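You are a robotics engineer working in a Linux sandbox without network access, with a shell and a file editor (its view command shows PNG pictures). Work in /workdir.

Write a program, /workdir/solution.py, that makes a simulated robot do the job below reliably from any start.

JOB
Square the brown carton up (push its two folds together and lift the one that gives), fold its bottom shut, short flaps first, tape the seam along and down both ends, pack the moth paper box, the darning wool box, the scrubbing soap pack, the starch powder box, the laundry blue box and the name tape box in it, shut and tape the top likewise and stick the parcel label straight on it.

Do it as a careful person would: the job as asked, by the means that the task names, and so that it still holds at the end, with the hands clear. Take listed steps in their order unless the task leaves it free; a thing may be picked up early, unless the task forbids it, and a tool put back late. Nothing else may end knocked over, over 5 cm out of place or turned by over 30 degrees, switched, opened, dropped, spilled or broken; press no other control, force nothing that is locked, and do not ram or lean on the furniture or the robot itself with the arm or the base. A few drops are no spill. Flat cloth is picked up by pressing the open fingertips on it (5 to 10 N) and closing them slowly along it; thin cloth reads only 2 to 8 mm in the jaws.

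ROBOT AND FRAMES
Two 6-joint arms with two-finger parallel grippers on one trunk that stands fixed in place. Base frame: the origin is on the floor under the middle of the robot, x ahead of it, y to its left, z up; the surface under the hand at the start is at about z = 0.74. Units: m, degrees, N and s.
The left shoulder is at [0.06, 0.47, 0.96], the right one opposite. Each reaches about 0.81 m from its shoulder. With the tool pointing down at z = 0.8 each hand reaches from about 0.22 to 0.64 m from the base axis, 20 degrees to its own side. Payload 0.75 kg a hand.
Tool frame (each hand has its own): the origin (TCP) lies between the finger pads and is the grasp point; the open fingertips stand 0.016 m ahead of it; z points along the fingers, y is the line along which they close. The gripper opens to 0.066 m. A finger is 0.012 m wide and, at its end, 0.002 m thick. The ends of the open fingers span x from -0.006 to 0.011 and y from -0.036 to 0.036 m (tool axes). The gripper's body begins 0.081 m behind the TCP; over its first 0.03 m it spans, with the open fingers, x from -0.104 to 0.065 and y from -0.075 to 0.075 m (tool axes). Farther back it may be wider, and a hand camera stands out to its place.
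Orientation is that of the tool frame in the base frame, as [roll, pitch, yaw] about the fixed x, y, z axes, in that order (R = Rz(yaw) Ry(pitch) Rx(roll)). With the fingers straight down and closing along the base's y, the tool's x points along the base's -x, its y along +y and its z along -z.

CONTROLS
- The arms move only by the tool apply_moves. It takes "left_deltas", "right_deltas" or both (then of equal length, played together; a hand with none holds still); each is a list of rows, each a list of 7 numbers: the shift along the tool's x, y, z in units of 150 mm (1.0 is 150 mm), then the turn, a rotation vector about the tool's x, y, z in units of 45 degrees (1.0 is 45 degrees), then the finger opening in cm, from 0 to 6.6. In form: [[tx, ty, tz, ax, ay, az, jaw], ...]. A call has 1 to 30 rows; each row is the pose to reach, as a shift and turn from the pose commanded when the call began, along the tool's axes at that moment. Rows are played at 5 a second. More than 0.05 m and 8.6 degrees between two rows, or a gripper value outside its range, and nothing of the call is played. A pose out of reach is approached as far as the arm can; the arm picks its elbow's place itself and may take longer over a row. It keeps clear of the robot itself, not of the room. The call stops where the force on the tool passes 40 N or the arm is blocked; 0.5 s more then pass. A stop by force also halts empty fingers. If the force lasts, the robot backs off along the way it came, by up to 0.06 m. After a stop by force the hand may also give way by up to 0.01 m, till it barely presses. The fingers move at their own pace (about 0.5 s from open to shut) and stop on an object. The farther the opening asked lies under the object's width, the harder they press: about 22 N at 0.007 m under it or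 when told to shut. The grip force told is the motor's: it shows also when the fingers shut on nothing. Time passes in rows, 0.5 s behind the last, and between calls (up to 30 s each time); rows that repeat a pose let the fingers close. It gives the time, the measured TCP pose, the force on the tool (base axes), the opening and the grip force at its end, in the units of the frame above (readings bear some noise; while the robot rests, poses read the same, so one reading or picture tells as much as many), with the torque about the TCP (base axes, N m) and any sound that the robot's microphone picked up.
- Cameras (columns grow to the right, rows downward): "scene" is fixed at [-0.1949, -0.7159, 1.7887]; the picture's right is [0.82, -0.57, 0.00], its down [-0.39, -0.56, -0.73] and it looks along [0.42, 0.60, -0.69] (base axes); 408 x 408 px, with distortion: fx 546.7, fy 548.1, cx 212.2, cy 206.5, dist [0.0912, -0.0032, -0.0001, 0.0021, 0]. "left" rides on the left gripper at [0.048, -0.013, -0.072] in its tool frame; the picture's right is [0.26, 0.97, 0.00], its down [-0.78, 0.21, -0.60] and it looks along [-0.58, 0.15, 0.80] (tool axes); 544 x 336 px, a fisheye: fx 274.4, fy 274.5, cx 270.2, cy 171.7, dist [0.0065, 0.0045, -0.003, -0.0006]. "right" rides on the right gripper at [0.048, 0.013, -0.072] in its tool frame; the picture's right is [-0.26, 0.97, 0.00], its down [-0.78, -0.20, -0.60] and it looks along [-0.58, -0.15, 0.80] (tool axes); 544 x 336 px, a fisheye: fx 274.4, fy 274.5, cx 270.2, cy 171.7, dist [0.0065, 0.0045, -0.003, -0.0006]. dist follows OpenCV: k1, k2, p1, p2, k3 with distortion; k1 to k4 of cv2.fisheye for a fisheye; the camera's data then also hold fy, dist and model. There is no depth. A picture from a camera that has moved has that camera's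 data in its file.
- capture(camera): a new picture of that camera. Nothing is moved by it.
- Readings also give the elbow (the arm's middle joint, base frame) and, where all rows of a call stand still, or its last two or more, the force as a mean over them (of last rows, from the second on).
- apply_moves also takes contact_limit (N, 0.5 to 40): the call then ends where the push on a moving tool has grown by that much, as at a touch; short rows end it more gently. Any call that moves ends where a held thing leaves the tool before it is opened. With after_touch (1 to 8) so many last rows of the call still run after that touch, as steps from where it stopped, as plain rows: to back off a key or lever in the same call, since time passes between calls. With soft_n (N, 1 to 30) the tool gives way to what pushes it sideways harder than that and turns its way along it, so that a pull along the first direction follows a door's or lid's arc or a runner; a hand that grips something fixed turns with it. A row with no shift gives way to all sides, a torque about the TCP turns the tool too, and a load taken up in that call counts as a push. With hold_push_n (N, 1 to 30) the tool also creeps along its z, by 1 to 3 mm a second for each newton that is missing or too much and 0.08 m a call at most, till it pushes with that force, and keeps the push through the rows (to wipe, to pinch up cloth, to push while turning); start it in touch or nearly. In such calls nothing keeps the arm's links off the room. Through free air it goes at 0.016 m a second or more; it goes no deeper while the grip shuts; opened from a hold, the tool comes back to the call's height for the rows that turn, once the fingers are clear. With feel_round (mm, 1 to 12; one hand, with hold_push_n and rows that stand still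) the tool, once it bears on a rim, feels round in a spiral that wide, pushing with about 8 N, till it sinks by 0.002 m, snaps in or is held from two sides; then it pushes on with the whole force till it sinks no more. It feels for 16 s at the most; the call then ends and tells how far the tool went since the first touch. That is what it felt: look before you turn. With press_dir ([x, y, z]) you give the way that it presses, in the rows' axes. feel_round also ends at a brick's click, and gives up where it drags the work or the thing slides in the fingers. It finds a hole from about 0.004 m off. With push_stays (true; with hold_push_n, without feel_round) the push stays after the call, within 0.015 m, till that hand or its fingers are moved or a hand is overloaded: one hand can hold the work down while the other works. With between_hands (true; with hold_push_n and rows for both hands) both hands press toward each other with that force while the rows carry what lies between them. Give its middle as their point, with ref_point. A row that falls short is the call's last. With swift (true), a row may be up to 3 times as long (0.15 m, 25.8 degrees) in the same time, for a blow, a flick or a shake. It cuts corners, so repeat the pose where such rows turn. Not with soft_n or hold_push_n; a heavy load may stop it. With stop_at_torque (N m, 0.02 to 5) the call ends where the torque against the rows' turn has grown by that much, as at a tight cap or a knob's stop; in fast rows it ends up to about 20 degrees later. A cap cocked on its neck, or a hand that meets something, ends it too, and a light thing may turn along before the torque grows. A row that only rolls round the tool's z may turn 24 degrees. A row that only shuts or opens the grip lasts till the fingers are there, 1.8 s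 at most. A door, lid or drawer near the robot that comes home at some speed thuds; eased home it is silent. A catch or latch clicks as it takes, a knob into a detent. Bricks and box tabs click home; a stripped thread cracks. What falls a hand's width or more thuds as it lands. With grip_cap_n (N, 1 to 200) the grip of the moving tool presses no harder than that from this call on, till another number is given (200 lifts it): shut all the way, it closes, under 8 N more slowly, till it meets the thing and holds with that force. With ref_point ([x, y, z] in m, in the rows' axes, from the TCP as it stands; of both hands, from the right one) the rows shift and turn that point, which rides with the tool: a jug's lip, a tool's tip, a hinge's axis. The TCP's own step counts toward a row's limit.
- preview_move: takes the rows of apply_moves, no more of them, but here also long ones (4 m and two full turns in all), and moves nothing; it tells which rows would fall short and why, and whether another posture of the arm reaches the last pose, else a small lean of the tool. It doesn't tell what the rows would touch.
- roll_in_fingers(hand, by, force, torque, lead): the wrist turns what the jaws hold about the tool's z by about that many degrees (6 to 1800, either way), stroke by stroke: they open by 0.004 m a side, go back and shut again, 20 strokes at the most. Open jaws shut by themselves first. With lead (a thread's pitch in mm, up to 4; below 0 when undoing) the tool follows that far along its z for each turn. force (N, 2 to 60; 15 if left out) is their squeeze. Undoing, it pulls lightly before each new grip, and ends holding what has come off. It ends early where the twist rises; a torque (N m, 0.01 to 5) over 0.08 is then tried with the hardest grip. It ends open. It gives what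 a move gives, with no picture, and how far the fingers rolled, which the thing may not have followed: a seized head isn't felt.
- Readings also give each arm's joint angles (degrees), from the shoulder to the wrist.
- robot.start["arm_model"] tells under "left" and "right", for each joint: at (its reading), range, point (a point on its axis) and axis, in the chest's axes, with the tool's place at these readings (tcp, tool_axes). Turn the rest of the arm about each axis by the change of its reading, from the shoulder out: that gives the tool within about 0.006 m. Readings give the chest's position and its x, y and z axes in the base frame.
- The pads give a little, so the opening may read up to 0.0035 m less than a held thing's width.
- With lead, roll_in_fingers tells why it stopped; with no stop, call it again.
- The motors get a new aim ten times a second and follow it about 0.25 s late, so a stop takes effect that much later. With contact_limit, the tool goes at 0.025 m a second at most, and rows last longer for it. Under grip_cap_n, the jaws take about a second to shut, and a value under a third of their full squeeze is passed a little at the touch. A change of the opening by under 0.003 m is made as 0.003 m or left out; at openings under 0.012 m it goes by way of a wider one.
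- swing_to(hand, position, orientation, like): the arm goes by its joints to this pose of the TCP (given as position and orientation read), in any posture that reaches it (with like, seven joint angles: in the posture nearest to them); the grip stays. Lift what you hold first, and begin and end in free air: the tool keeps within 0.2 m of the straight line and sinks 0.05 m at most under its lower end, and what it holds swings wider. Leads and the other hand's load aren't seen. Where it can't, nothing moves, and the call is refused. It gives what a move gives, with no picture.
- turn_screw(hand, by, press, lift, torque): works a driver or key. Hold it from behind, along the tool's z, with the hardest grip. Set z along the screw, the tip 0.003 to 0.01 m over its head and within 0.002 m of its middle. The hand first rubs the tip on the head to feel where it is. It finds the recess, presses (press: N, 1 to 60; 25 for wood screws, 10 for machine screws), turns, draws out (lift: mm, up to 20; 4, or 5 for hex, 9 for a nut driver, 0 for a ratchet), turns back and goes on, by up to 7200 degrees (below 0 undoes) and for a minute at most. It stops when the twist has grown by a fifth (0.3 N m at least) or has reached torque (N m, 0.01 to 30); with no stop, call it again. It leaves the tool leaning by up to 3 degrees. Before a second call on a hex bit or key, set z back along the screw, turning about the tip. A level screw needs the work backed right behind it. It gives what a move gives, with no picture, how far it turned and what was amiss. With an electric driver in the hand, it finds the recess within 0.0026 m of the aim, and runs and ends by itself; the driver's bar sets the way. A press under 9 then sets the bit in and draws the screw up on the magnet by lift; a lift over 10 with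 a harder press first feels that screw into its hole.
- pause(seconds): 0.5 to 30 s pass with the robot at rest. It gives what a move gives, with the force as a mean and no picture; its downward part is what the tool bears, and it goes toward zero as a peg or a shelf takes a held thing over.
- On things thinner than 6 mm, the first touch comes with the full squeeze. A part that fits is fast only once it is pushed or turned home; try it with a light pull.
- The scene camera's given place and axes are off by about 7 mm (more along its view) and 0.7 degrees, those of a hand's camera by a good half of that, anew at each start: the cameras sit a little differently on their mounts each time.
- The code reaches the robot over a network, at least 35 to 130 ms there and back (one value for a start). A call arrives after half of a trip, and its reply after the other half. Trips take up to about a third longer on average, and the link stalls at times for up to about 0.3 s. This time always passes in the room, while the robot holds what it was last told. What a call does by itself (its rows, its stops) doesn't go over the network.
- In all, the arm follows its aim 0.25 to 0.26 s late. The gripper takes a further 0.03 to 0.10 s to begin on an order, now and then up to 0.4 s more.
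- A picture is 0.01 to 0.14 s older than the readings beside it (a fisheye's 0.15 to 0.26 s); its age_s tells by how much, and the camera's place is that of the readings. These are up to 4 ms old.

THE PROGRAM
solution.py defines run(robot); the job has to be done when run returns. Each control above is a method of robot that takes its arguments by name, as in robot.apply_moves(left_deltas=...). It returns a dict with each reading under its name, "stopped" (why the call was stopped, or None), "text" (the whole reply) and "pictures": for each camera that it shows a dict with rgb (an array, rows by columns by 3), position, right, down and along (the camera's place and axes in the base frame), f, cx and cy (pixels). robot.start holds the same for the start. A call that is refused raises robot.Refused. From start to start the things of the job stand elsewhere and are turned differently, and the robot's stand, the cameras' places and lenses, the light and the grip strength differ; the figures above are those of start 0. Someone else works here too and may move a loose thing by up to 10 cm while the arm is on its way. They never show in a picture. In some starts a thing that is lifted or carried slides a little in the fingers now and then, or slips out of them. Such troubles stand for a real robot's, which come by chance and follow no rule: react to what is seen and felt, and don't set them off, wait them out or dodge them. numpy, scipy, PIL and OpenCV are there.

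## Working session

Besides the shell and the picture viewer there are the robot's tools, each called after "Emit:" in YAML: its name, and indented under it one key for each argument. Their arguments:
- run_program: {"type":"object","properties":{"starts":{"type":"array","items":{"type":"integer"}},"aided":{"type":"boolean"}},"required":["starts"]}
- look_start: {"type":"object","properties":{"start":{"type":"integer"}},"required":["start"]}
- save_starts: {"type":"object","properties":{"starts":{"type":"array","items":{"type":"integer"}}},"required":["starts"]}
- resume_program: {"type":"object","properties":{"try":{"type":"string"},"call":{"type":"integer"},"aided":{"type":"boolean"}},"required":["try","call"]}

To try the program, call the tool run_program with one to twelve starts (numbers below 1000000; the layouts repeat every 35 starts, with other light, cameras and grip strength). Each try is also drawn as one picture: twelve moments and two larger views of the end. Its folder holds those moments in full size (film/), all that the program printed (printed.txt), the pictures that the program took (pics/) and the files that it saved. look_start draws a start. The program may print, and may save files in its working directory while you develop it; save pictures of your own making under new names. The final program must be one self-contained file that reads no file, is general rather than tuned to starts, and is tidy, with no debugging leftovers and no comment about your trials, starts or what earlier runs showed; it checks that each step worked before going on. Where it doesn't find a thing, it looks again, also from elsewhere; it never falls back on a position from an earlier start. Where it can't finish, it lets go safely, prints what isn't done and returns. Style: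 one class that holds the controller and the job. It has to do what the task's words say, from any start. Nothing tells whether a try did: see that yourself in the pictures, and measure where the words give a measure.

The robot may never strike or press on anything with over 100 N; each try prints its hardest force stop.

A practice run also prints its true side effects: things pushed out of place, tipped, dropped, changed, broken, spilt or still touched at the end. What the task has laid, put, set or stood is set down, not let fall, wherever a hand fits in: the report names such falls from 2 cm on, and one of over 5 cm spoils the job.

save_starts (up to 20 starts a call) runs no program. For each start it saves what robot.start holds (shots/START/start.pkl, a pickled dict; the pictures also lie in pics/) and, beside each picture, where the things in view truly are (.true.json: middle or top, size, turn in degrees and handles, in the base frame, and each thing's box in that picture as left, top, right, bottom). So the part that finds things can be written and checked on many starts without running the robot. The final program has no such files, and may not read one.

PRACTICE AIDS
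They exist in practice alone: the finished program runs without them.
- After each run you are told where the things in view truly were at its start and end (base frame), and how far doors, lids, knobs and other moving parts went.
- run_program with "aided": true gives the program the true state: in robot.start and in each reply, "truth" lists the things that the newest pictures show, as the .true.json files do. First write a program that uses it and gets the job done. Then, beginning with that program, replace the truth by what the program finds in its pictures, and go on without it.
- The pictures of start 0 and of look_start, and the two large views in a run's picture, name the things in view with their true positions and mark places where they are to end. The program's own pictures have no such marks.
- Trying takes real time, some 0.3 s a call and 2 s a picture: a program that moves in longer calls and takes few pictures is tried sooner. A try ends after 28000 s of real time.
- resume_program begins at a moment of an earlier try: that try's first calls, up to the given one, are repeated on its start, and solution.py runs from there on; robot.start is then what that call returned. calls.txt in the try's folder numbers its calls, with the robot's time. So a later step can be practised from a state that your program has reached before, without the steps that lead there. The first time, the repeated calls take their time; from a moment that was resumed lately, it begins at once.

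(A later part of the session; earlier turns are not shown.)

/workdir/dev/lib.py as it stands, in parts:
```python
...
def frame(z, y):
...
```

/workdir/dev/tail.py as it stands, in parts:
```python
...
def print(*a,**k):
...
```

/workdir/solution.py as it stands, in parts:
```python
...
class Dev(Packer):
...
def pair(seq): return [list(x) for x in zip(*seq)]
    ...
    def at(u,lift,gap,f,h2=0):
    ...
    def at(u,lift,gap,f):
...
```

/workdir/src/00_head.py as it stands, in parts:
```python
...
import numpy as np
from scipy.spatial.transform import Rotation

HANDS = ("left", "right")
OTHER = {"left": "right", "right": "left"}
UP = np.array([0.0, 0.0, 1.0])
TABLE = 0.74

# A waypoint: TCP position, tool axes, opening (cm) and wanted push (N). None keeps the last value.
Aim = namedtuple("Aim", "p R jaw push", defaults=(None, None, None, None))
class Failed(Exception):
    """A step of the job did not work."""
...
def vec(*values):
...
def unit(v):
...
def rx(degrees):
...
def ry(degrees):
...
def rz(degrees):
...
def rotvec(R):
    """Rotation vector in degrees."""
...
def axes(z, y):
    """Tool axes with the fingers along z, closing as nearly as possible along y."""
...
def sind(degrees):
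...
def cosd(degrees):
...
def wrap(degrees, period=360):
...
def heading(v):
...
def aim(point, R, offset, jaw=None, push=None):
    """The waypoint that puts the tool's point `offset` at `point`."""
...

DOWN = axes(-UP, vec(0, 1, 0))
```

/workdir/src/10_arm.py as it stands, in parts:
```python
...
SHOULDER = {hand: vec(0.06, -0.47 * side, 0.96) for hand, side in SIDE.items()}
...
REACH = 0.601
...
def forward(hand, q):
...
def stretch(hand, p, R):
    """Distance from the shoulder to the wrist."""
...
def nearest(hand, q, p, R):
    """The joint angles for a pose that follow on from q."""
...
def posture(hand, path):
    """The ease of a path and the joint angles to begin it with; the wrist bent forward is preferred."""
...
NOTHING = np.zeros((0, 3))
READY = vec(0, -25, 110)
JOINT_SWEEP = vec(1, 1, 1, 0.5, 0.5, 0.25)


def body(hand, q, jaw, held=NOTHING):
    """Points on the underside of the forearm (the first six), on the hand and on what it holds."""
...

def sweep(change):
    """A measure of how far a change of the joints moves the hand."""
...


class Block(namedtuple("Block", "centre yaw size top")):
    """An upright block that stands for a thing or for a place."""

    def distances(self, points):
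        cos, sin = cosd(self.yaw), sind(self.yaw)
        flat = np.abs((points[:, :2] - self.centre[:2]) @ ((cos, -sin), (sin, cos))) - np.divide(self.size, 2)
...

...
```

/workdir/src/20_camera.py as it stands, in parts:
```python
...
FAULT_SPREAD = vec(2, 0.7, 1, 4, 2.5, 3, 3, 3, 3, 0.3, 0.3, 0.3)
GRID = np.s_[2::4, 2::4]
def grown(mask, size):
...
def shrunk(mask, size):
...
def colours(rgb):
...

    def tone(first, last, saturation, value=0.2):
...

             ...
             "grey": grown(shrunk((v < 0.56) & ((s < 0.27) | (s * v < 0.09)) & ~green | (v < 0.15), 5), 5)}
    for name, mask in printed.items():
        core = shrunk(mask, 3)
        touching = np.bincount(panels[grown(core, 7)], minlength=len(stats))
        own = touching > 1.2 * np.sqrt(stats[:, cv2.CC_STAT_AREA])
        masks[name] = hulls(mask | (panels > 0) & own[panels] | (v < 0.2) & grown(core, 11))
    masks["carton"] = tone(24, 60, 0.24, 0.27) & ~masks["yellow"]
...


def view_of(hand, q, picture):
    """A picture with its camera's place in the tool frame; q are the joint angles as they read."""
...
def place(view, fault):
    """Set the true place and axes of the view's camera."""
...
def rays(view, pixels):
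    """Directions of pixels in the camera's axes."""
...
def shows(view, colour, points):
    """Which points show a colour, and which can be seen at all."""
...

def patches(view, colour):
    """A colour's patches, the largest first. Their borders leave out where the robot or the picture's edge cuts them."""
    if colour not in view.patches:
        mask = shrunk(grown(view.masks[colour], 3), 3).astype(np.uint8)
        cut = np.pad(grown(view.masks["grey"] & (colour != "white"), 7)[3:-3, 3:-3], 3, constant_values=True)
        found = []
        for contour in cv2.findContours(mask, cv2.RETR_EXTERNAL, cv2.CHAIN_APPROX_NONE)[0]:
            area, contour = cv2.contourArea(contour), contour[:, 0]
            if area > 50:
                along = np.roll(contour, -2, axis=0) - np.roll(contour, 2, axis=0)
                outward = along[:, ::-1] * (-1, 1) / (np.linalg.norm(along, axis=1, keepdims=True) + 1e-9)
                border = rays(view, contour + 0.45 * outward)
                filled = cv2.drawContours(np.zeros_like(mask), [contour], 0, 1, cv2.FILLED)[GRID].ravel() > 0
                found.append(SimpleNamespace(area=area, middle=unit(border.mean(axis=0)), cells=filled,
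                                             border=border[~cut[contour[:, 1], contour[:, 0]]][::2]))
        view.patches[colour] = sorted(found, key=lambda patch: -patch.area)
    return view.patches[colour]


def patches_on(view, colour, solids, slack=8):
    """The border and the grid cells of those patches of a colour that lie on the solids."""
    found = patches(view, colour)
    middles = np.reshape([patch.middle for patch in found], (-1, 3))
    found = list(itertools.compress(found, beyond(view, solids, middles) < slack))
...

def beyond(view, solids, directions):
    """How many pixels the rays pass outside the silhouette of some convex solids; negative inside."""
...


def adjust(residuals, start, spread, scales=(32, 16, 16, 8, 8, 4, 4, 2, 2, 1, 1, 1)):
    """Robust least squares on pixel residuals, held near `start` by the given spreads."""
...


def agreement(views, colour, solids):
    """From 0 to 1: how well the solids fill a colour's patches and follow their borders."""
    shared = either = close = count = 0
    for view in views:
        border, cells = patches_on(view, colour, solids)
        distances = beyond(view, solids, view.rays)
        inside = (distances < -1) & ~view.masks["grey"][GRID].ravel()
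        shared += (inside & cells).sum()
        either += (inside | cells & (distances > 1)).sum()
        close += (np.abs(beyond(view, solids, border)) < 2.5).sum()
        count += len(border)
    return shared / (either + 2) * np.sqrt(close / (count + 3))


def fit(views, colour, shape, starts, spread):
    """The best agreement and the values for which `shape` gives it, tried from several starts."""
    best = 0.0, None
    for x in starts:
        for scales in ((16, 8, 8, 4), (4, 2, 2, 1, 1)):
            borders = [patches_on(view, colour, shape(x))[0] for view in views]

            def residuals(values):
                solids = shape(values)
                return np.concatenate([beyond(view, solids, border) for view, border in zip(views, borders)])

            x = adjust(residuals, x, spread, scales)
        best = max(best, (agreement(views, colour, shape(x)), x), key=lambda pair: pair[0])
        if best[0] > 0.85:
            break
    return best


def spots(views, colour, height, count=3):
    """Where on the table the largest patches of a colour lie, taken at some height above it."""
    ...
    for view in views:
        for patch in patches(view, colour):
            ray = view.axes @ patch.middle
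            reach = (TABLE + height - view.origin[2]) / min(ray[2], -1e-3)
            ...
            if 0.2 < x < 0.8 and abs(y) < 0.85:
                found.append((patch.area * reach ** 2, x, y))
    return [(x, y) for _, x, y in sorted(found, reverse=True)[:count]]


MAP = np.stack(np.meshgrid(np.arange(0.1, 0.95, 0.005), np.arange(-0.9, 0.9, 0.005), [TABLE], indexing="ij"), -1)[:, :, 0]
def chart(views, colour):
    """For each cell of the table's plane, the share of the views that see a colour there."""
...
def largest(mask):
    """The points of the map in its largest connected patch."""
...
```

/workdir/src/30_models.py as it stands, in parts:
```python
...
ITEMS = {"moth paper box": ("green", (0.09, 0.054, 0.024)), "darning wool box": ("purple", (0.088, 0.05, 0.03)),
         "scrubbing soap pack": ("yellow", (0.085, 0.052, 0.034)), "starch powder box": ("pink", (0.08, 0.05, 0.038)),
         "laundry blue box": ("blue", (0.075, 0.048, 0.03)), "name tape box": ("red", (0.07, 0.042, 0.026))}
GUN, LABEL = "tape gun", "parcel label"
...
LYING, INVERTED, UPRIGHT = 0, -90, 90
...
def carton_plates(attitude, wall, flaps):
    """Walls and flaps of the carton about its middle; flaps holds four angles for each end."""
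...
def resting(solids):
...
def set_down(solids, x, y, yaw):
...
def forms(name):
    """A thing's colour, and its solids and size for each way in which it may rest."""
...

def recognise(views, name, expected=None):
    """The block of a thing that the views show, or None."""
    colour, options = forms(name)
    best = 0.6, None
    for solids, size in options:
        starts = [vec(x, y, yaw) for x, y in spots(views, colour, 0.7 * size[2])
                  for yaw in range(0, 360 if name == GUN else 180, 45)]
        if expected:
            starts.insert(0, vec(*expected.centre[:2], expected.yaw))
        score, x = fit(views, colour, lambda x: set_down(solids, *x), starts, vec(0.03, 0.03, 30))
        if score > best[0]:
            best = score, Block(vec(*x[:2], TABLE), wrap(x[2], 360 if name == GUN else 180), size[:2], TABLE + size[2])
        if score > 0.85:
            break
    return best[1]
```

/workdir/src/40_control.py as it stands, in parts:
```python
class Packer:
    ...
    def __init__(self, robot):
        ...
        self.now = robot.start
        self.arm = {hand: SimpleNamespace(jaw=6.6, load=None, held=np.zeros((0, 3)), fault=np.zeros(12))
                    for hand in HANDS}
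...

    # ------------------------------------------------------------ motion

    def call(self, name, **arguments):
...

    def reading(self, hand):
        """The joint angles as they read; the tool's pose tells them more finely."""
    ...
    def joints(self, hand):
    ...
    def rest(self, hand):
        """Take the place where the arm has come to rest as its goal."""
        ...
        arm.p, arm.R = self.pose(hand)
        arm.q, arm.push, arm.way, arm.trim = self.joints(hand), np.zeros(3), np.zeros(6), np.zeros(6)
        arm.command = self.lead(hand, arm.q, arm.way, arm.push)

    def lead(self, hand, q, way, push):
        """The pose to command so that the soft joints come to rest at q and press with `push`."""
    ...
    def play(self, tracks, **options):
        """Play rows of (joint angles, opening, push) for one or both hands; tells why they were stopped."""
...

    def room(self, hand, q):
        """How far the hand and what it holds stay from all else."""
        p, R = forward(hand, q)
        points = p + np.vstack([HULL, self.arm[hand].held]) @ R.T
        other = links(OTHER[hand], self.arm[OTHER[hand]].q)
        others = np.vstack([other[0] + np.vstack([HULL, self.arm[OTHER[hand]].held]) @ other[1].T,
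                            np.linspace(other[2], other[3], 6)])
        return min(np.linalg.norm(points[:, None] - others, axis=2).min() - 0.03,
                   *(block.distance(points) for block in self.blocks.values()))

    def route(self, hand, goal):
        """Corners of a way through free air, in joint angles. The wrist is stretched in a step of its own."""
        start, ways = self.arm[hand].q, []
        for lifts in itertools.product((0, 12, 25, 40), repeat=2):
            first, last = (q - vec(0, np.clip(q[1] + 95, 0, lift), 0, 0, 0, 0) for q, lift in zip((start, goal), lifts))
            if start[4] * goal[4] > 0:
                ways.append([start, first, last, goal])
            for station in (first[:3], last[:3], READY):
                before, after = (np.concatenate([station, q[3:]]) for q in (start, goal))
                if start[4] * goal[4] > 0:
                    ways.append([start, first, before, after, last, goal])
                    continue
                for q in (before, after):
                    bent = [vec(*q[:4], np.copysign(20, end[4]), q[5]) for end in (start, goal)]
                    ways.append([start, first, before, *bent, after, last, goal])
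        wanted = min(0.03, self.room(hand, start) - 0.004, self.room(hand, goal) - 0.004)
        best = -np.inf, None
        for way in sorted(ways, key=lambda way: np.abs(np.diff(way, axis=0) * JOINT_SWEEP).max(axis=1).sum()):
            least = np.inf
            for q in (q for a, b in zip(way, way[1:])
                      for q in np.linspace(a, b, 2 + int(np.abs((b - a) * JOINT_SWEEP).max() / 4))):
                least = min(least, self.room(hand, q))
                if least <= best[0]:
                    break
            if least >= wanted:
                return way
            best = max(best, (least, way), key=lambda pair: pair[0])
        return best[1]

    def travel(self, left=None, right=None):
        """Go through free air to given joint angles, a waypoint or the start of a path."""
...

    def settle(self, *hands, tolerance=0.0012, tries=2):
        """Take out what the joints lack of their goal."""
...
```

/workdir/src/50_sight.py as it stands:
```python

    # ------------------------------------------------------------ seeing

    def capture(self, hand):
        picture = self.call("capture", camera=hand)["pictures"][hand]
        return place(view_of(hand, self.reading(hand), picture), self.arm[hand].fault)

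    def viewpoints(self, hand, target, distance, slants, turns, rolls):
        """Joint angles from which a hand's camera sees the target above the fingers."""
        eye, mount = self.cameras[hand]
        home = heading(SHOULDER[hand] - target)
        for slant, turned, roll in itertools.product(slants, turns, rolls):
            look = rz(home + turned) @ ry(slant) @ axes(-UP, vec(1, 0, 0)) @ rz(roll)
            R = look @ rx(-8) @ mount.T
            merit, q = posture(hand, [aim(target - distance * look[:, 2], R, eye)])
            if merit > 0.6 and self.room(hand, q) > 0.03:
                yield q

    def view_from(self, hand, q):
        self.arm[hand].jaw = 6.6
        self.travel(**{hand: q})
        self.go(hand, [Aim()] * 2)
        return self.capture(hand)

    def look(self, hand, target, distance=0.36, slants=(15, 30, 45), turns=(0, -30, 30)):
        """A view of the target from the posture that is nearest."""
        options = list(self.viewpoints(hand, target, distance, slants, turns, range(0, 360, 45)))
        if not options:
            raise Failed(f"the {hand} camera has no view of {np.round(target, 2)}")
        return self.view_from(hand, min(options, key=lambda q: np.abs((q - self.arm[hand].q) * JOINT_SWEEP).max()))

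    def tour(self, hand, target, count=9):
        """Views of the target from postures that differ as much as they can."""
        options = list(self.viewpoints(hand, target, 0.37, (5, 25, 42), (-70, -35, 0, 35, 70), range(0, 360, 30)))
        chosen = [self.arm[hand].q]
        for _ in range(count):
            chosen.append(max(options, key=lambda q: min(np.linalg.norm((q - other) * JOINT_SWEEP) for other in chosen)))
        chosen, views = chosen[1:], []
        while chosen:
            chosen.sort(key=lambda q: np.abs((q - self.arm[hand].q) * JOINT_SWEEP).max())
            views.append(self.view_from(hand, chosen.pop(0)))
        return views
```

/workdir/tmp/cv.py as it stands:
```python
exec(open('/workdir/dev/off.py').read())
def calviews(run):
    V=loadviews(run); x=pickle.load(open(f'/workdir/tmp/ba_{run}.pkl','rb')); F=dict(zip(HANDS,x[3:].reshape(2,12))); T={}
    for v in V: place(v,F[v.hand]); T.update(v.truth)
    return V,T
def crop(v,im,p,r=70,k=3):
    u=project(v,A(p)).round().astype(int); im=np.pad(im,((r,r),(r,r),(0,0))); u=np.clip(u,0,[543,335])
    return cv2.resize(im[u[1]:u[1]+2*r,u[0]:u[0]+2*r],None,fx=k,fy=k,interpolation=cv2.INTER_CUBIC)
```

View /workdir/tmp/m.png

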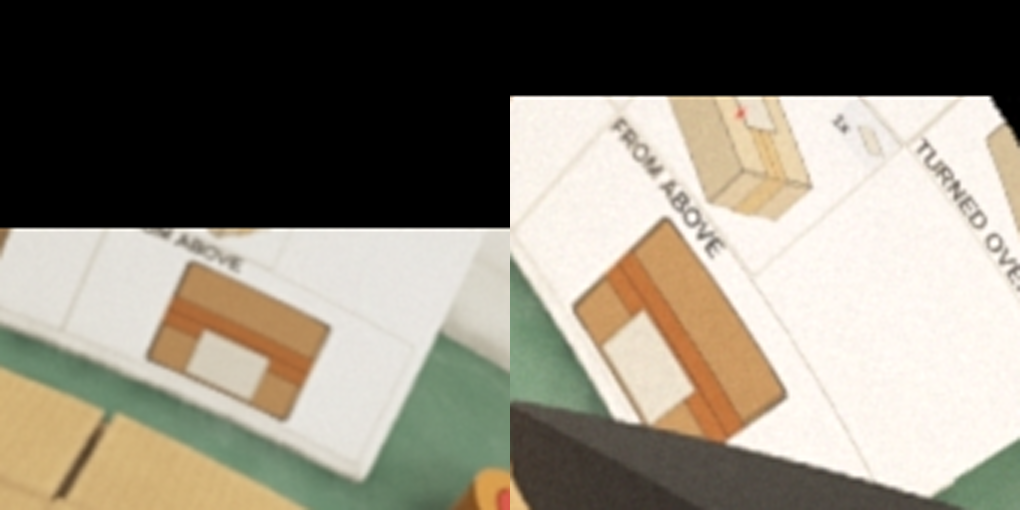

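```bash
cd /workdir && python3 - <<'E'
s=open('src/00_head.py').read()
s=s.replace('''DOWN = axes(-UP, vec(0, 1, 0))
''','''def placed(path, x, y, yaw):
    """Waypoints given in the frame of a thing that stands on the table, in the base frame."""
    if not isinstance(path, Aim):
        return [placed(point, x, y, yaw) for point in path]
    R = rz(yaw)
    return Aim(R @ path.p + (x, y, TABLE), R @ path.R, path.jaw, R @ (ZERO if path.push is None else path.push))


def raised(point, height, jaw=None):
    return point._replace(p=point.p + height * UP, jaw=point.jaw if jaw is None else jaw)


def leaning(degrees):
    """Tool axes with the fingers down and toward +x, the camera that sees on top."""
    return axes(vec(sind(degrees), 0, -cosd(degrees)), -Y)


DOWN = axes(-UP, Y)
''').replace("UP = np.array([0.0, 0.0, 1.0])","X, Y, UP = np.eye(3)\nZERO = np.zeros(3)")
open('src/00_head.py','w').write(s)

s=open('src/10_arm.py').read()
s=s.replace('''def sweep(change):''','''def clearances(hand, points, blocks):
    """How far an arm's points stay from its own shoulder and from each block."""
    return np.array([np.linalg.norm(points[6:] - SHOULDER[hand], axis=1).min() - 0.11,
                     *(block.distances(points).min() for block in blocks)])


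def merit(hand, path, blocks):
    """How well an arm follows a path among blocks: 1 is with ease, below 0 it cannot."""
    if max(stretch(hand, point.p, point.R) for point in path) > REACH:
        return -1
    least, q = posture(hand, path)
    for point in path if least > 0 else []:
        q = nearest(hand, q, point.p, point.R)
        least = min(least, clearances(hand, body(hand, q, point.jaw or 0), blocks).min() / 0.008)
    return least


def sweep(change):''')
s=s.replace('''    def distances(self, points):
        cos, sin''','''    @property
    def pose(self):
        return self.centre[0], self.centre[1], self.yaw

    def distances(self, points):
        cos, sin''')
s=s.replace("READY = vec(0, -25, 110)\n","READY = vec(0, -25, 110)\nASIDE = vec(0, -30, 115, 0, 85, 0)\n")
open('src/10_arm.py','w').write(s)

s=open('src/20_camera.py').read()
s=s.replace("| (v < 0.2) & grown(core, 11))","| dark & grown(core, 11))").replace("    for name, mask in printed.items():\n","    dark = (v < 0.2) & ~tone(80, 180, 0.09, 0.13)\n    for name, mask in printed.items():\n")
a=s.index('def patches('); b=s.index('def beyond(')
s=s[:a]+'''def patches(view, colour):
    """A colour's patches: their areas and middles, the grid cells they fill and the rays along their borders.

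    Borders are left out where the robot or the picture's edge cuts a patch off."""
    if colour not in view.patches:
        mask = shrunk(grown(view.masks[colour], 3), 3).astype(np.uint8)
        cut = np.pad(grown(view.masks["grey"] & (colour != "white"), 7)[3:-3, 3:-3], 3, constant_values=True)
        found, filled = SimpleNamespace(middles=[], border=NOTHING), np.zeros_like(mask)
        for contour in cv2.findContours(mask, cv2.RETR_EXTERNAL, cv2.CHAIN_APPROX_NONE)[0]:
            area, contour = cv2.contourArea(contour), contour[:, 0]
            if area > 50:
                along = np.roll(contour, -2, axis=0) - np.roll(contour, 2, axis=0)
                outward = along[:, ::-1] * (-1, 1) / (np.linalg.norm(along, axis=1, keepdims=True) + 1e-9)
                border = rays(view, contour + 0.45 * outward)
                found.middles.append((area, unit(border.mean(axis=0))))
                found.border = np.vstack([found.border, border[~cut[contour[:, 1], contour[:, 0]]][::2]])
                cv2.drawContours(filled, [contour], 0, 1, cv2.FILLED)
        found.cells = filled[GRID].ravel() > 0
        view.patches[colour] = found
    return view.patches[colour]


'''+s[b:]
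a=s.index('def agreement('); b=s.index('def spots(')
s=s[:a]+'''def agreement(views, colour, solids):
    """From 0 to 1: how well a colour fills the silhouette of the solids, and no more."""
    inside, around = [], []
    for view in views:
        cells, distances = patches(view, colour).cells, beyond(view, solids, view.rays)
        hidden = view.masks["grey"][GRID].ravel() & (colour != "white")
        inside.append(cells[(distances < -1.5) & ~hidden])
        around.append(cells[(distances > 1.5) & (distances < 7) & ~hidden])
    inside, around = np.concatenate(inside), np.concatenate(around)
    return inside.sum() / (len(inside) + 1) * (~around).sum() / (len(around) + 1)


def fit(views, colour, shape, starts, spread, enough=0.9):
    """The best agreement and the values for which `shape` gives it, tried from several starts."""
    best = -1, None
    for x in starts:
        for gate, scales in ((45, (24, 16, 12, 8)), (20, (8, 4, 4)), (7, (2, 2, 1, 1))):
            solids, borders = shape(x), [patches(view, colour).border for view in views]
            borders = [border[np.abs(beyond(view, solids, border)) < gate] for view, border in zip(views, borders)]

            def residuals(values):
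                moved = shape(values)
                return np.concatenate([beyond(view, moved, border) for view, border in zip(views, borders)])

            x = adjust(residuals, x, spread, scales)
        best = max(best, (agreement(views, colour, shape(x)), x), key=lambda pair: pair[0])
        if best[0] > enough:
            break
    return best


'''+s[b:]
s=s.replace('''        for patch in patches(view, colour):
            ray = view.axes @ patch.middle''','''        for area, middle in patches(view, colour).middles:
            ray = view.axes @ middle''').replace("patch.area * reach ** 2","area * min(reach, 0.5) ** 2")
s=s.replace("def adjust(residuals, start, spread, scales=(32, 16, 16, 8, 8, 4, 4, 2, 2, 1, 1, 1)):","def adjust(residuals, start, spread, scales):")
open('src/20_camera.py','w').write(s)

s=open('src/30_models.py').read()
s=s[:s.index('def recognise(')]+'''def recognise(views, name, expected=None):
    """The block of a thing that the views show, or None."""
    colour, options = forms(name)
    best = 0.7, None
    for solids, size in options:
        starts = [vec(*expected.pose)] if expected else []
        starts += [vec(x, y, yaw) for x, y in spots(views, colour, 0.7 * size[2], 3 + len(views) // 2)
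                   for yaw in range(0, 360 if name == GUN else 180, 45)]
        score, x = fit(views, colour, lambda x: set_down(solids, *x), starts, vec(0.03, 0.03, 30))
        if score > best[0] and all(np.any([shows(view, colour, corners)[1] for view in views], axis=0).mean() > 0.45
                                   for corners in set_down(solids, *x) if name != LABEL):
            near = expected.yaw if expected and name in ITEMS else 0
            yaw = near + wrap(x[2] - near, 360 if name == GUN else 180)
            best = score, Block(vec(*x[:2], TABLE), yaw, size[:2], TABLE + size[2])
        if best[0] > 0.85:
            break
    return best[1]
'''
open('src/30_models.py','w').write(s)

s=open('src/40_control.py').read()
a=s.index('        self.arm = {hand'); b=s.index('    # ------------------------------------------------------------ motion')
s=s[:a]+'''        self.arm = {hand: SimpleNamespace(jaw=6.6, load=None, held=NOTHING, fault=np.zeros(12)) for hand in HANDS}
        self.blocks = {"table": Block(vec(0.6, 0), 0, (3, 3), TABLE + 0.08),
                       "stand": Block(vec(-0.2, 0), 0, (0.74, 1.4), TABLE + 0.09),
                       "board": Block(vec(0.85, 0), 0, (0.4, 1.0), BOARD_TOP)}
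        self.carton = SimpleNamespace(pose=None, attitude=LYING, wall=2.0, flaps=np.zeros((2, 4)))
        self.free = self.bench = self.gun_home = None
        self.cameras = {}
        for hand in HANDS:
            self.rest(hand)
            if hand in self.now.get("pictures", {}):
                view = view_of(hand, self.reading(hand), self.now["pictures"][hand])
                self.cameras[hand] = view.eye, view.mount

'''+s[b:]
a=s.index('    def room(self'); b=s.index('    def settle(')
s=s[:a]+'''    def room(self, hand, q):
        """How far an arm and what it holds stay from the other arm, from its own shoulder and from each block."""
        arm, other = self.arm[hand], self.arm[OTHER[hand]]
        points, others = body(hand, q, arm.jaw, arm.held), body(OTHER[hand], other.q, other.jaw, other.held)
        return np.append(cdist(points, others).min() - 0.04, clearances(hand, points, self.blocks.values()))

    def route(self, hand, goal):
        """What a way through free air lacks in room, and its corners in joint angles."""
        start, ways = self.arm[hand].q, []
        for lifts in itertools.product((0, 12, 25, 40), repeat=2):
            first, last = (q - vec(0, np.clip(q[1] + 95, 0, lift), 0, 0, 0, 0) for q, lift in zip((start, goal), lifts))
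            if start[4] * goal[4] > 0:
                ways.append([start, first, last, goal])
            for station in (first[:3], last[:3], READY):
                before, after = (np.concatenate([station, q[3:]]) for q in (start, goal))
                if start[4] * goal[4] > 0:
                    ways.append([start, first, before, after, last, goal])
                    continue
                for q in (before, after):  # the wrist is stretched in a step of its own
                    bent = [vec(*q[:4], np.copysign(20, end[4]), q[5]) for end in (start, goal)]
                    ways.append([start, first, before, *bent, after, last, goal])
        wanted = np.minimum(0.03, np.minimum(self.room(hand, start), self.room(hand, goal)) - 0.004)
        best = np.inf, None
        for way in sorted(ways, key=lambda way: sweep(np.diff(way, axis=0)).sum()):
            lack = 0
            for q in (q for a, b in zip(way, way[1:]) for q in np.linspace(a, b, 2 + int(sweep(b - a) / 4))[1:]):
                lack = max(lack, (wanted - self.room(hand, q)).max())
                if lack >= best[0]:
                    break
            best = min(best, (lack, way), key=lambda pair: pair[0])
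            if lack <= 0:
                break
        return best

    def travel(self, left=None, right=None):
        """Go through free air to given joint angles or to the start of a path. An idle hand makes way."""
        for hand, target in zip(HANDS, (left, right)):
            if target is None:
                continue
            arm, other = self.arm[hand], self.arm[OTHER[hand]]
            if not isinstance(target, np.ndarray):
                arm.jaw = arm.jaw if target[0].jaw is None else target[0].jaw
                target = posture(hand, target)[1]
            idle = not other.push.any() and not len(other.held) and (hand == "left" or left is None)
            lack, way = self.route(hand, target)
            if idle and target is not ASIDE and (lack > 0.01 or self.room(hand, target)[0] < 0.03):
                self.withdraw(OTHER[hand])
                way = self.route(hand, target)[1]
            arm.trim, track = np.zeros(6), []
            for a, b in zip(way, way[1:]):
                poses = [forward(hand, q) for q in np.linspace(a, b, 13)]
                pace = max(max(np.linalg.norm(end[0] - begin[0]) / 0.044, np.linalg.norm(rotvec(begin[1].T @ end[1])) / 7.5)
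                           for begin, end in zip(poses, poses[1:]))
                count = int(np.ceil(max(12 * pace, np.abs(b - a).max() / 8) - 1e-6))
                track += list(np.linspace(a, b, 1 + (7 if a[4] * b[4] < 0 else count)))[1:]
            stopped = self.play({hand: [(q, arm.jaw, ZERO) for q in track + [target] * 2]})
            if stopped:
                raise Failed(f"the {hand} arm was held up on its way: {stopped}")
            arm.command = self.lead(hand, self.joints(hand), arm.way, ZERO)

    def withdraw(self, hand):
        if sweep(self.arm[hand].q - ASIDE) > 5:
            self.travel(**{hand: ASIDE})

'''+s[b:]
s=s.replace("np.zeros(3)","ZERO")
open('src/40_control.py','w').write(s)
s=open('src/00_head.py').read()
s=s.replace("from scipy.spatial.transform","from scipy.spatial.distance import cdist\nfrom scipy.spatial.transform").replace("TABLE = 0.74\n","TABLE, BOARD_TOP = 0.74, 1.07\n")
open('src/00_head.py','w').write(s)

open('src/50_sight.py','w').write('''
    # ------------------------------------------------------------ seeing

    def capture(self, hand):
        picture = self.call("capture", camera=hand)["pictures"][hand]
        return place(view_of(hand, self.reading(hand), picture), self.arm[hand].fault)

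    def viewpoints(self, hand, target, distance, slants, turns, rolls):
        """Joint angles from which a hand's camera sees the target above the fingers."""
        eye, mount = self.cameras[hand]
        home = heading(SHOULDER[hand] - target)
        for slant, turned, roll in itertools.product(slants, turns, rolls):
            look = rz(home + turned) @ ry(slant) @ axes(-UP, X) @ rz(roll)
            R = look @ rx(-10) @ mount.T
            easy, q = posture(hand, [aim(target - distance * look[:, 2], R, eye)])
            if easy > 0.6 and q[4] > 0 and self.room(hand, q)[1:].min() > 0.03:
                yield q

    def view_from(self, hand, q):
        self.arm[hand].jaw = 6.6
        self.travel(**{hand: q})
        return self.capture(hand)

    def look(self, hand, target, distance=0.38, slants=(15, 30, 45), turns=(0, -25, 25), rolls=range(0, 360, 45)):
        """A view of the target from the posture that is nearest."""
        options = (list(self.viewpoints(hand, target, distance, slants, turns, rolls))
                   or list(self.viewpoints(hand, target, distance + 0.06, (10, 30, 50), (0, -40, 40), range(0, 360, 45))))
        if not options:
            raise Failed(f"the {hand} camera has no view of {np.round(target, 2)}")
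        return self.view_from(hand, min(options, key=lambda q: sweep(q - self.arm[hand].q)))

    def tour(self, hand, target, count=7):
        """Views of the target from postures that differ as much as they can."""
        options = list(self.viewpoints(hand, target, 0.37, (5, 25, 42), (-70, -35, 0, 35, 70), range(0, 360, 30)))
        chosen = [self.arm[hand].q]
        for _ in range(count):
            chosen.append(max(options, key=lambda q: min(np.linalg.norm((q - other) * JOINT_SWEEP) for other in chosen)))
        chosen, views = chosen[1:], []
        while chosen:
            chosen.sort(key=lambda q: sweep(q - self.arm[hand].q))
            views.append(self.view_from(hand, chosen.pop(0)))
        return views

    def calibrate(self):
        """Find the flat carton, and from many views of it how far each arm is from its readings."""
        flat = resting(carton_plates(LYING, self.carton.wall, self.carton.flaps))
        for attempt in range(3):
            views = [self.look(hand, vec(0.44, y, TABLE), 0.42, (10 + 10 * attempt, 30), (0,))
                     for hand, y in zip(HANDS, (0.15, -0.05))]
            cells = largest(chart(views, "carton") > 0.4)
            if len(cells) < 1500:
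                continue
            for hand in HANDS:
                self.withdraw(OTHER[hand])
                views += self.tour(hand, cells.mean(axis=0))
            middle, size, angle = cv2.minAreaRect(np.float32(largest(chart(views, "carton") > 0.5)[:, :2]))
            yaw = wrap(angle + 90 * (size[0] > size[1]), 180) - 90

            def shape(x):
                for view in views:
                    place(view, x[3:].reshape(2, 12)[HANDS.index(view.hand)])
                return set_down(flat, *x[:3])

            _, x = fit(views, "carton", shape, [vec(*middle, yaw, *np.zeros(24))], vec(0.03, 0.03, 10, *FAULT_SPREAD, *FAULT_SPREAD))
            if np.median([agreement([view], "carton", shape(x)) for view in views]) > 0.8 and min(
                    agreement([view], "carton", shape(x)) for view in views) > 0.55:
                for hand, fault in zip(HANDS, x[3:].reshape(2, 12)):
                    self.arm[hand].fault, self.arm[hand].q = fault, self.arm[hand].q + fault[:6]
                    self.arm[hand].p, self.arm[hand].R = forward(hand, self.arm[hand].q)
                self.expect(pose=x[:3])
                return views
        raise Failed("the flat carton was not found")

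    def survey(self):
        """Find the things, the board, the free part of the table and a place on it to work at."""
        views = self.calibrate()
        for hand, x, y in (("right", 0.42, -0.5), ("right", 0.55, -0.35), ("left", 0.42, 0.55), ("left", 0.55, 0.35)):
            views.append(self.look(hand, vec(x, y, TABLE), 0.42, (10, 25), (0,)))
        carton = self.blocks["carton"].distances(MAP.reshape(-1, 3)).reshape(MAP.shape[:2]) < 0
        self.free = chart(views, "table") > 0.3
        middle = np.abs(MAP[0, :, 1]) < 0.5
        edge = MAP[np.argmax((self.free & ~carton)[:, middle].sum(axis=1) > 0.6 * (~carton)[:, middle].sum(axis=1)), 0, 0]
        self.free = shrunk(grown(self.free | carton, 5), 5) & (MAP[..., 0] > edge)
        self.bench = vec(max(0.385, edge + 0.07), 0.015, -88)
        white = (chart(views, "white") > 0.3) & ~self.free & (MAP[..., 0] > 0.6)
        board = largest(cv2.morphologyEx(np.uint8(grown(white, 3)), cv2.MORPH_OPEN, np.ones((3, 50), np.uint8)) > 0)
        if len(board):
            foot = board[board[:, 0] < board[:, 0].min() + 0.03]
            low, high = foot.min(axis=0), foot.max(axis=0)
            self.blocks["board"] = Block(vec(low[0] + 0.15, (low[1] + high[1]) / 2), 0, (0.3, high[1] - low[1]), BOARD_TOP)
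        for name in (GUN, LABEL, *ITEMS):
            if not self.accept(name, recognise(views, name)):
                self.seek(name)
        self.blocks["table"] = self.blocks["table"]._replace(top=TABLE)

    def accept(self, name, block):
        """Note where a thing was seen, unless it was mistaken for a part of another."""
        if block is None or name in ITEMS and any(self.blocks[other].distances(block.centre[None])[0] < -0.02
                                                  for other in (GUN, "board") if other in self.blocks):
            return False
        self.blocks[name] = block
        if name == LABEL:
            self.blocks["feeder"] = block._replace(centre=block.centre + 0.0256 * rz(block.yaw)[:, 0], size=(0.118, 0.12))
        return True

    def seek(self, name):
        """Look for a thing, first where it was and then all over the table."""
        known = self.blocks.get(name)
        near = known.centre if known else vec(0.45, 0.4 if name in ITEMS else -0.4, TABLE)
        others = [vec(x, y, TABLE) for x in (0.38, 0.58) for y in (-0.55, -0.33, -0.11, 0.11, 0.33, 0.55)]
        for index, target in enumerate([near, near] + sorted(others, key=lambda other: np.linalg.norm(other - near))):
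            view = self.look(HANDS[int(target[1] < 0)], target, rolls=range(index % 2 * 90, 360, 180))
            if self.accept(name, recognise([view], name, known)):
                return
        raise Failed(f"the {name} was not found")

    def expect(self, **state):
        """Note the state of the carton."""
        carton = self.carton
        vars(carton).update(state)
        corners = resting(carton_plates(carton.attitude, carton.wall, carton.flaps)).reshape(-1, 3)
        self.blocks["carton"] = Block(vec(*carton.pose[:2], TABLE), carton.pose[2], 2 * np.abs(corners[:, :2]).max(axis=0),
                                      TABLE + corners[:, 2].max())

    def see_carton(self, hands=HANDS, walls=()):
        """Measure the carton's place and the angles of its walls and of the flaps that are up; gives the views."""
        carton = self.carton
        loose = np.zeros((2, 4))
        if carton.attitude != LYING:
            loose[int(carton.attitude == UPRIGHT)] = 1
        free = (loose > 0) & (carton.flaps < 75)

        def shape(x):
            flaps = carton.flaps.copy()
            flaps[free] = x[4:]
            return set_down(resting(carton_plates(carton.attitude, x[3], flaps)), *x[:3])

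        for attempt in range(3):
            middle = vec(*carton.pose[:2], (TABLE + self.blocks["carton"].top) / 2)
            views = [self.look(hand, middle, 0.4 + 0.02 * attempt, (25, 40), ((0, -25, 25), (-40,), (40,))[attempt])
                     for hand in (HANDS if attempt else hands)]
            poses = [carton.pose] + [(*spot, carton.pose[2] + turned) for turned in (0, -35, 35)
                                     for spot in spots(views, "carton", middle[2] - TABLE, len(views))]
            starts = [vec(*pose, wall, *carton.flaps[free]) for pose in poses for wall in (carton.wall, *walls)]
            spread = vec(0.03, 0.03, 15, 20 if carton.attitude == LYING else 3, *[12] * free.sum())
            score, x = fit(views, "carton", shape, starts, spread, 0.85)
            if score > 0.7:
                carton.flaps[free] = x[4:]
                self.expect(pose=x[:3], wall=x[3])
                return views
        raise Failed("the carton is not as it should be")
''')
E
sed -i "s/(patches_on(v,colour,solids)\[0\] if len(solids) else .*)\]))@/patches(v,colour).border@/" dev/off.py; grep -n "patches" dev/off.py
python3 - <<'E'
exec(open('/workdir/tmp/cv.py').read())
import time
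for run in ('060_start5','061_start34','061_start12'):
    V,T=calviews(run); print(run)
    for n in list(ITEMS)+[GUN,LABEL]:
        t=T['red tape gun' if n==GUN else n]; o=[]; t0=time.time()
        F=lambda b:'-' if b is None else '%.0f/%.0f%s'%(np.linalg.norm((b.centre-t['centre'])[:2])*1000,wrap(b.yaw-t['yaw']-90*(n==LABEL),180),'S'*(n in ITEMS and b.size[1]<.04))
        al=F(recognise(V[::2]+V[1:2],n)); t1=time.time()-t0
        for v in V:
            b=recognise([v],n)
            if b is not None: o.append(F(b))
        print(' ',n[:7],'%.1fs'%t1,al,'|',*o)
E
```

```text
22:        for p in project(v,v.origin+patches(v,colour).border@v.axes.T).round().astype(int): im[min(p[1],335),min(p[0],543)]=(255,0,255)
060_start5
  moth pa 0.1s 5/-0 | 5/-0 24/57 4/-2 26/20
  darning 0.0s 7/-1 | 30/76S 8/-1 9/-0 4/-5 8/-0 7/-16 12/-2 8/-15 9/-1
  scrubbi 0.1s 8/1 | 5/0 7/1 8/-1 6/-1 7/0 6/-2 9/0 10/-7 15/-8
  starch  0.1s 6/-1 | 6/-1 9/-1 7/-1 8/-2 7/-1 6/-0 7/-0 6/-1 28/89 7/-1 7/-0 2/-0 8/-4 7/-3 3/1 5/-0 5/1 5/-0 22/89S
  laundry 0.1s 6/-1 | 7/-2 9/-1 8/2S 2/2 3/1 11/-4
  name ta 1.1s 5/1 | 5/1 553/-67 593/45S 615/32 8/1 593/43S 7/1 6/2 7/5 593/29S 4/2 6/3 4/5 8/2 4/8 8/16 6/-0 6/1
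  tape gu 0.8s 3/-0 | 4/-0 2/-3 17/0 2/-2 4/-2 537/41 4/-2 8/-0 3/-0 515/74 515/50
  parcel  1.8s 4/-0 | 4/-0 20/-35 3/-4
061_start34
  moth pa 0.1s 9/-1 | 8/-2 12/1 12/-3 12/-0 9/-1 11/-2 13/1 11/2 9/1 10/3 14/-3 12/-2
  darning 0.0s 8/6 | 7/-1 7/-4 9/-3 8/-4 7/-1 8/-1 8/-3 8/-4 7/-3 8/-2 6/-3 6/-2
  scrubbi 1.0s 11/-0 | 14/2 16/-8 52/-34S 8/6 6/-1
  starch  0.1s 10/-1 | 10/-1 13/-3 12/-3 19/-23 21/-0 7/1
  laundry 0.1s 9/-1 | 8/-2 10/-1 9/-1 12/-48 6/0
  name ta 1.1s 8/-1 | 8/-2 421/51S 7/-1 8/-1 8/4 8/-1 9/-2 9/-1 9/-2 8/-1 9/-7 10/3 8/-1 8/-16 9/1 353/-89 10/-7 8/3 7/5 7/12 7/0 6/0 8/-0
  tape gu 6.8s 5/-0 | 7/-1 67/19 2/-1 2/-5 338/-5 72/13 341/-6 5/-1 4/0 5/1 46/85 342/28
  parcel  1.8s 9/-3 | 9/-1 30/86 637/1 638/-1 17/-10 10/2 15/90
061_start12
  moth pa 0.1s 3/0 | 1/0 15/1S 3/-0 4/1 5/-2 5/-0 4/2 4/-4 2/3 2/1 2/0 1/-0
  darning 0.1s 2/-0 | 2/-1 6/0 6/-1 2/3 2/6 3/-2
  scrubbi 0.1s 3/1 | 7/-8S 3/2 5/-1 5/2 23/-31S 4/1 5/2 2/-3 2/2 2/-3 5/2 7/4
  starch  0.0s 4/-1 | 4/-0 9/-3 8/-2 27/-90 2/-2 3/-7 2/-1
  laundry 0.0s 2/1 | 1/0 6/-1 5/-2 5/-0 4/1 4/-0 3/0 2/-7 3/-2 4/-2 4/-10 1/-1
  name ta 1.6s 3/1 | 3/0 827/78 899/-27 859/-60S 882/-31 879/-58 9/-3 877/-33 930/-20 862/-56S 945/5 864/-89 5/3 923/-26 848/-76S 857/-63S 2/-3 7/-55 853/-72S 852/-81S 861/-17 859/-73S
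  tape gu 0.1s 5/-0 | 4/-0 5/-1 5/-0 6/-0 6/-0 6/-0 5/0 7/-4 5/-0 8/-1 55/-82 6/1 771/64 5/1 5/1
  parcel  1.7s - | 655/-7 5/1 4/1 1/-16
```

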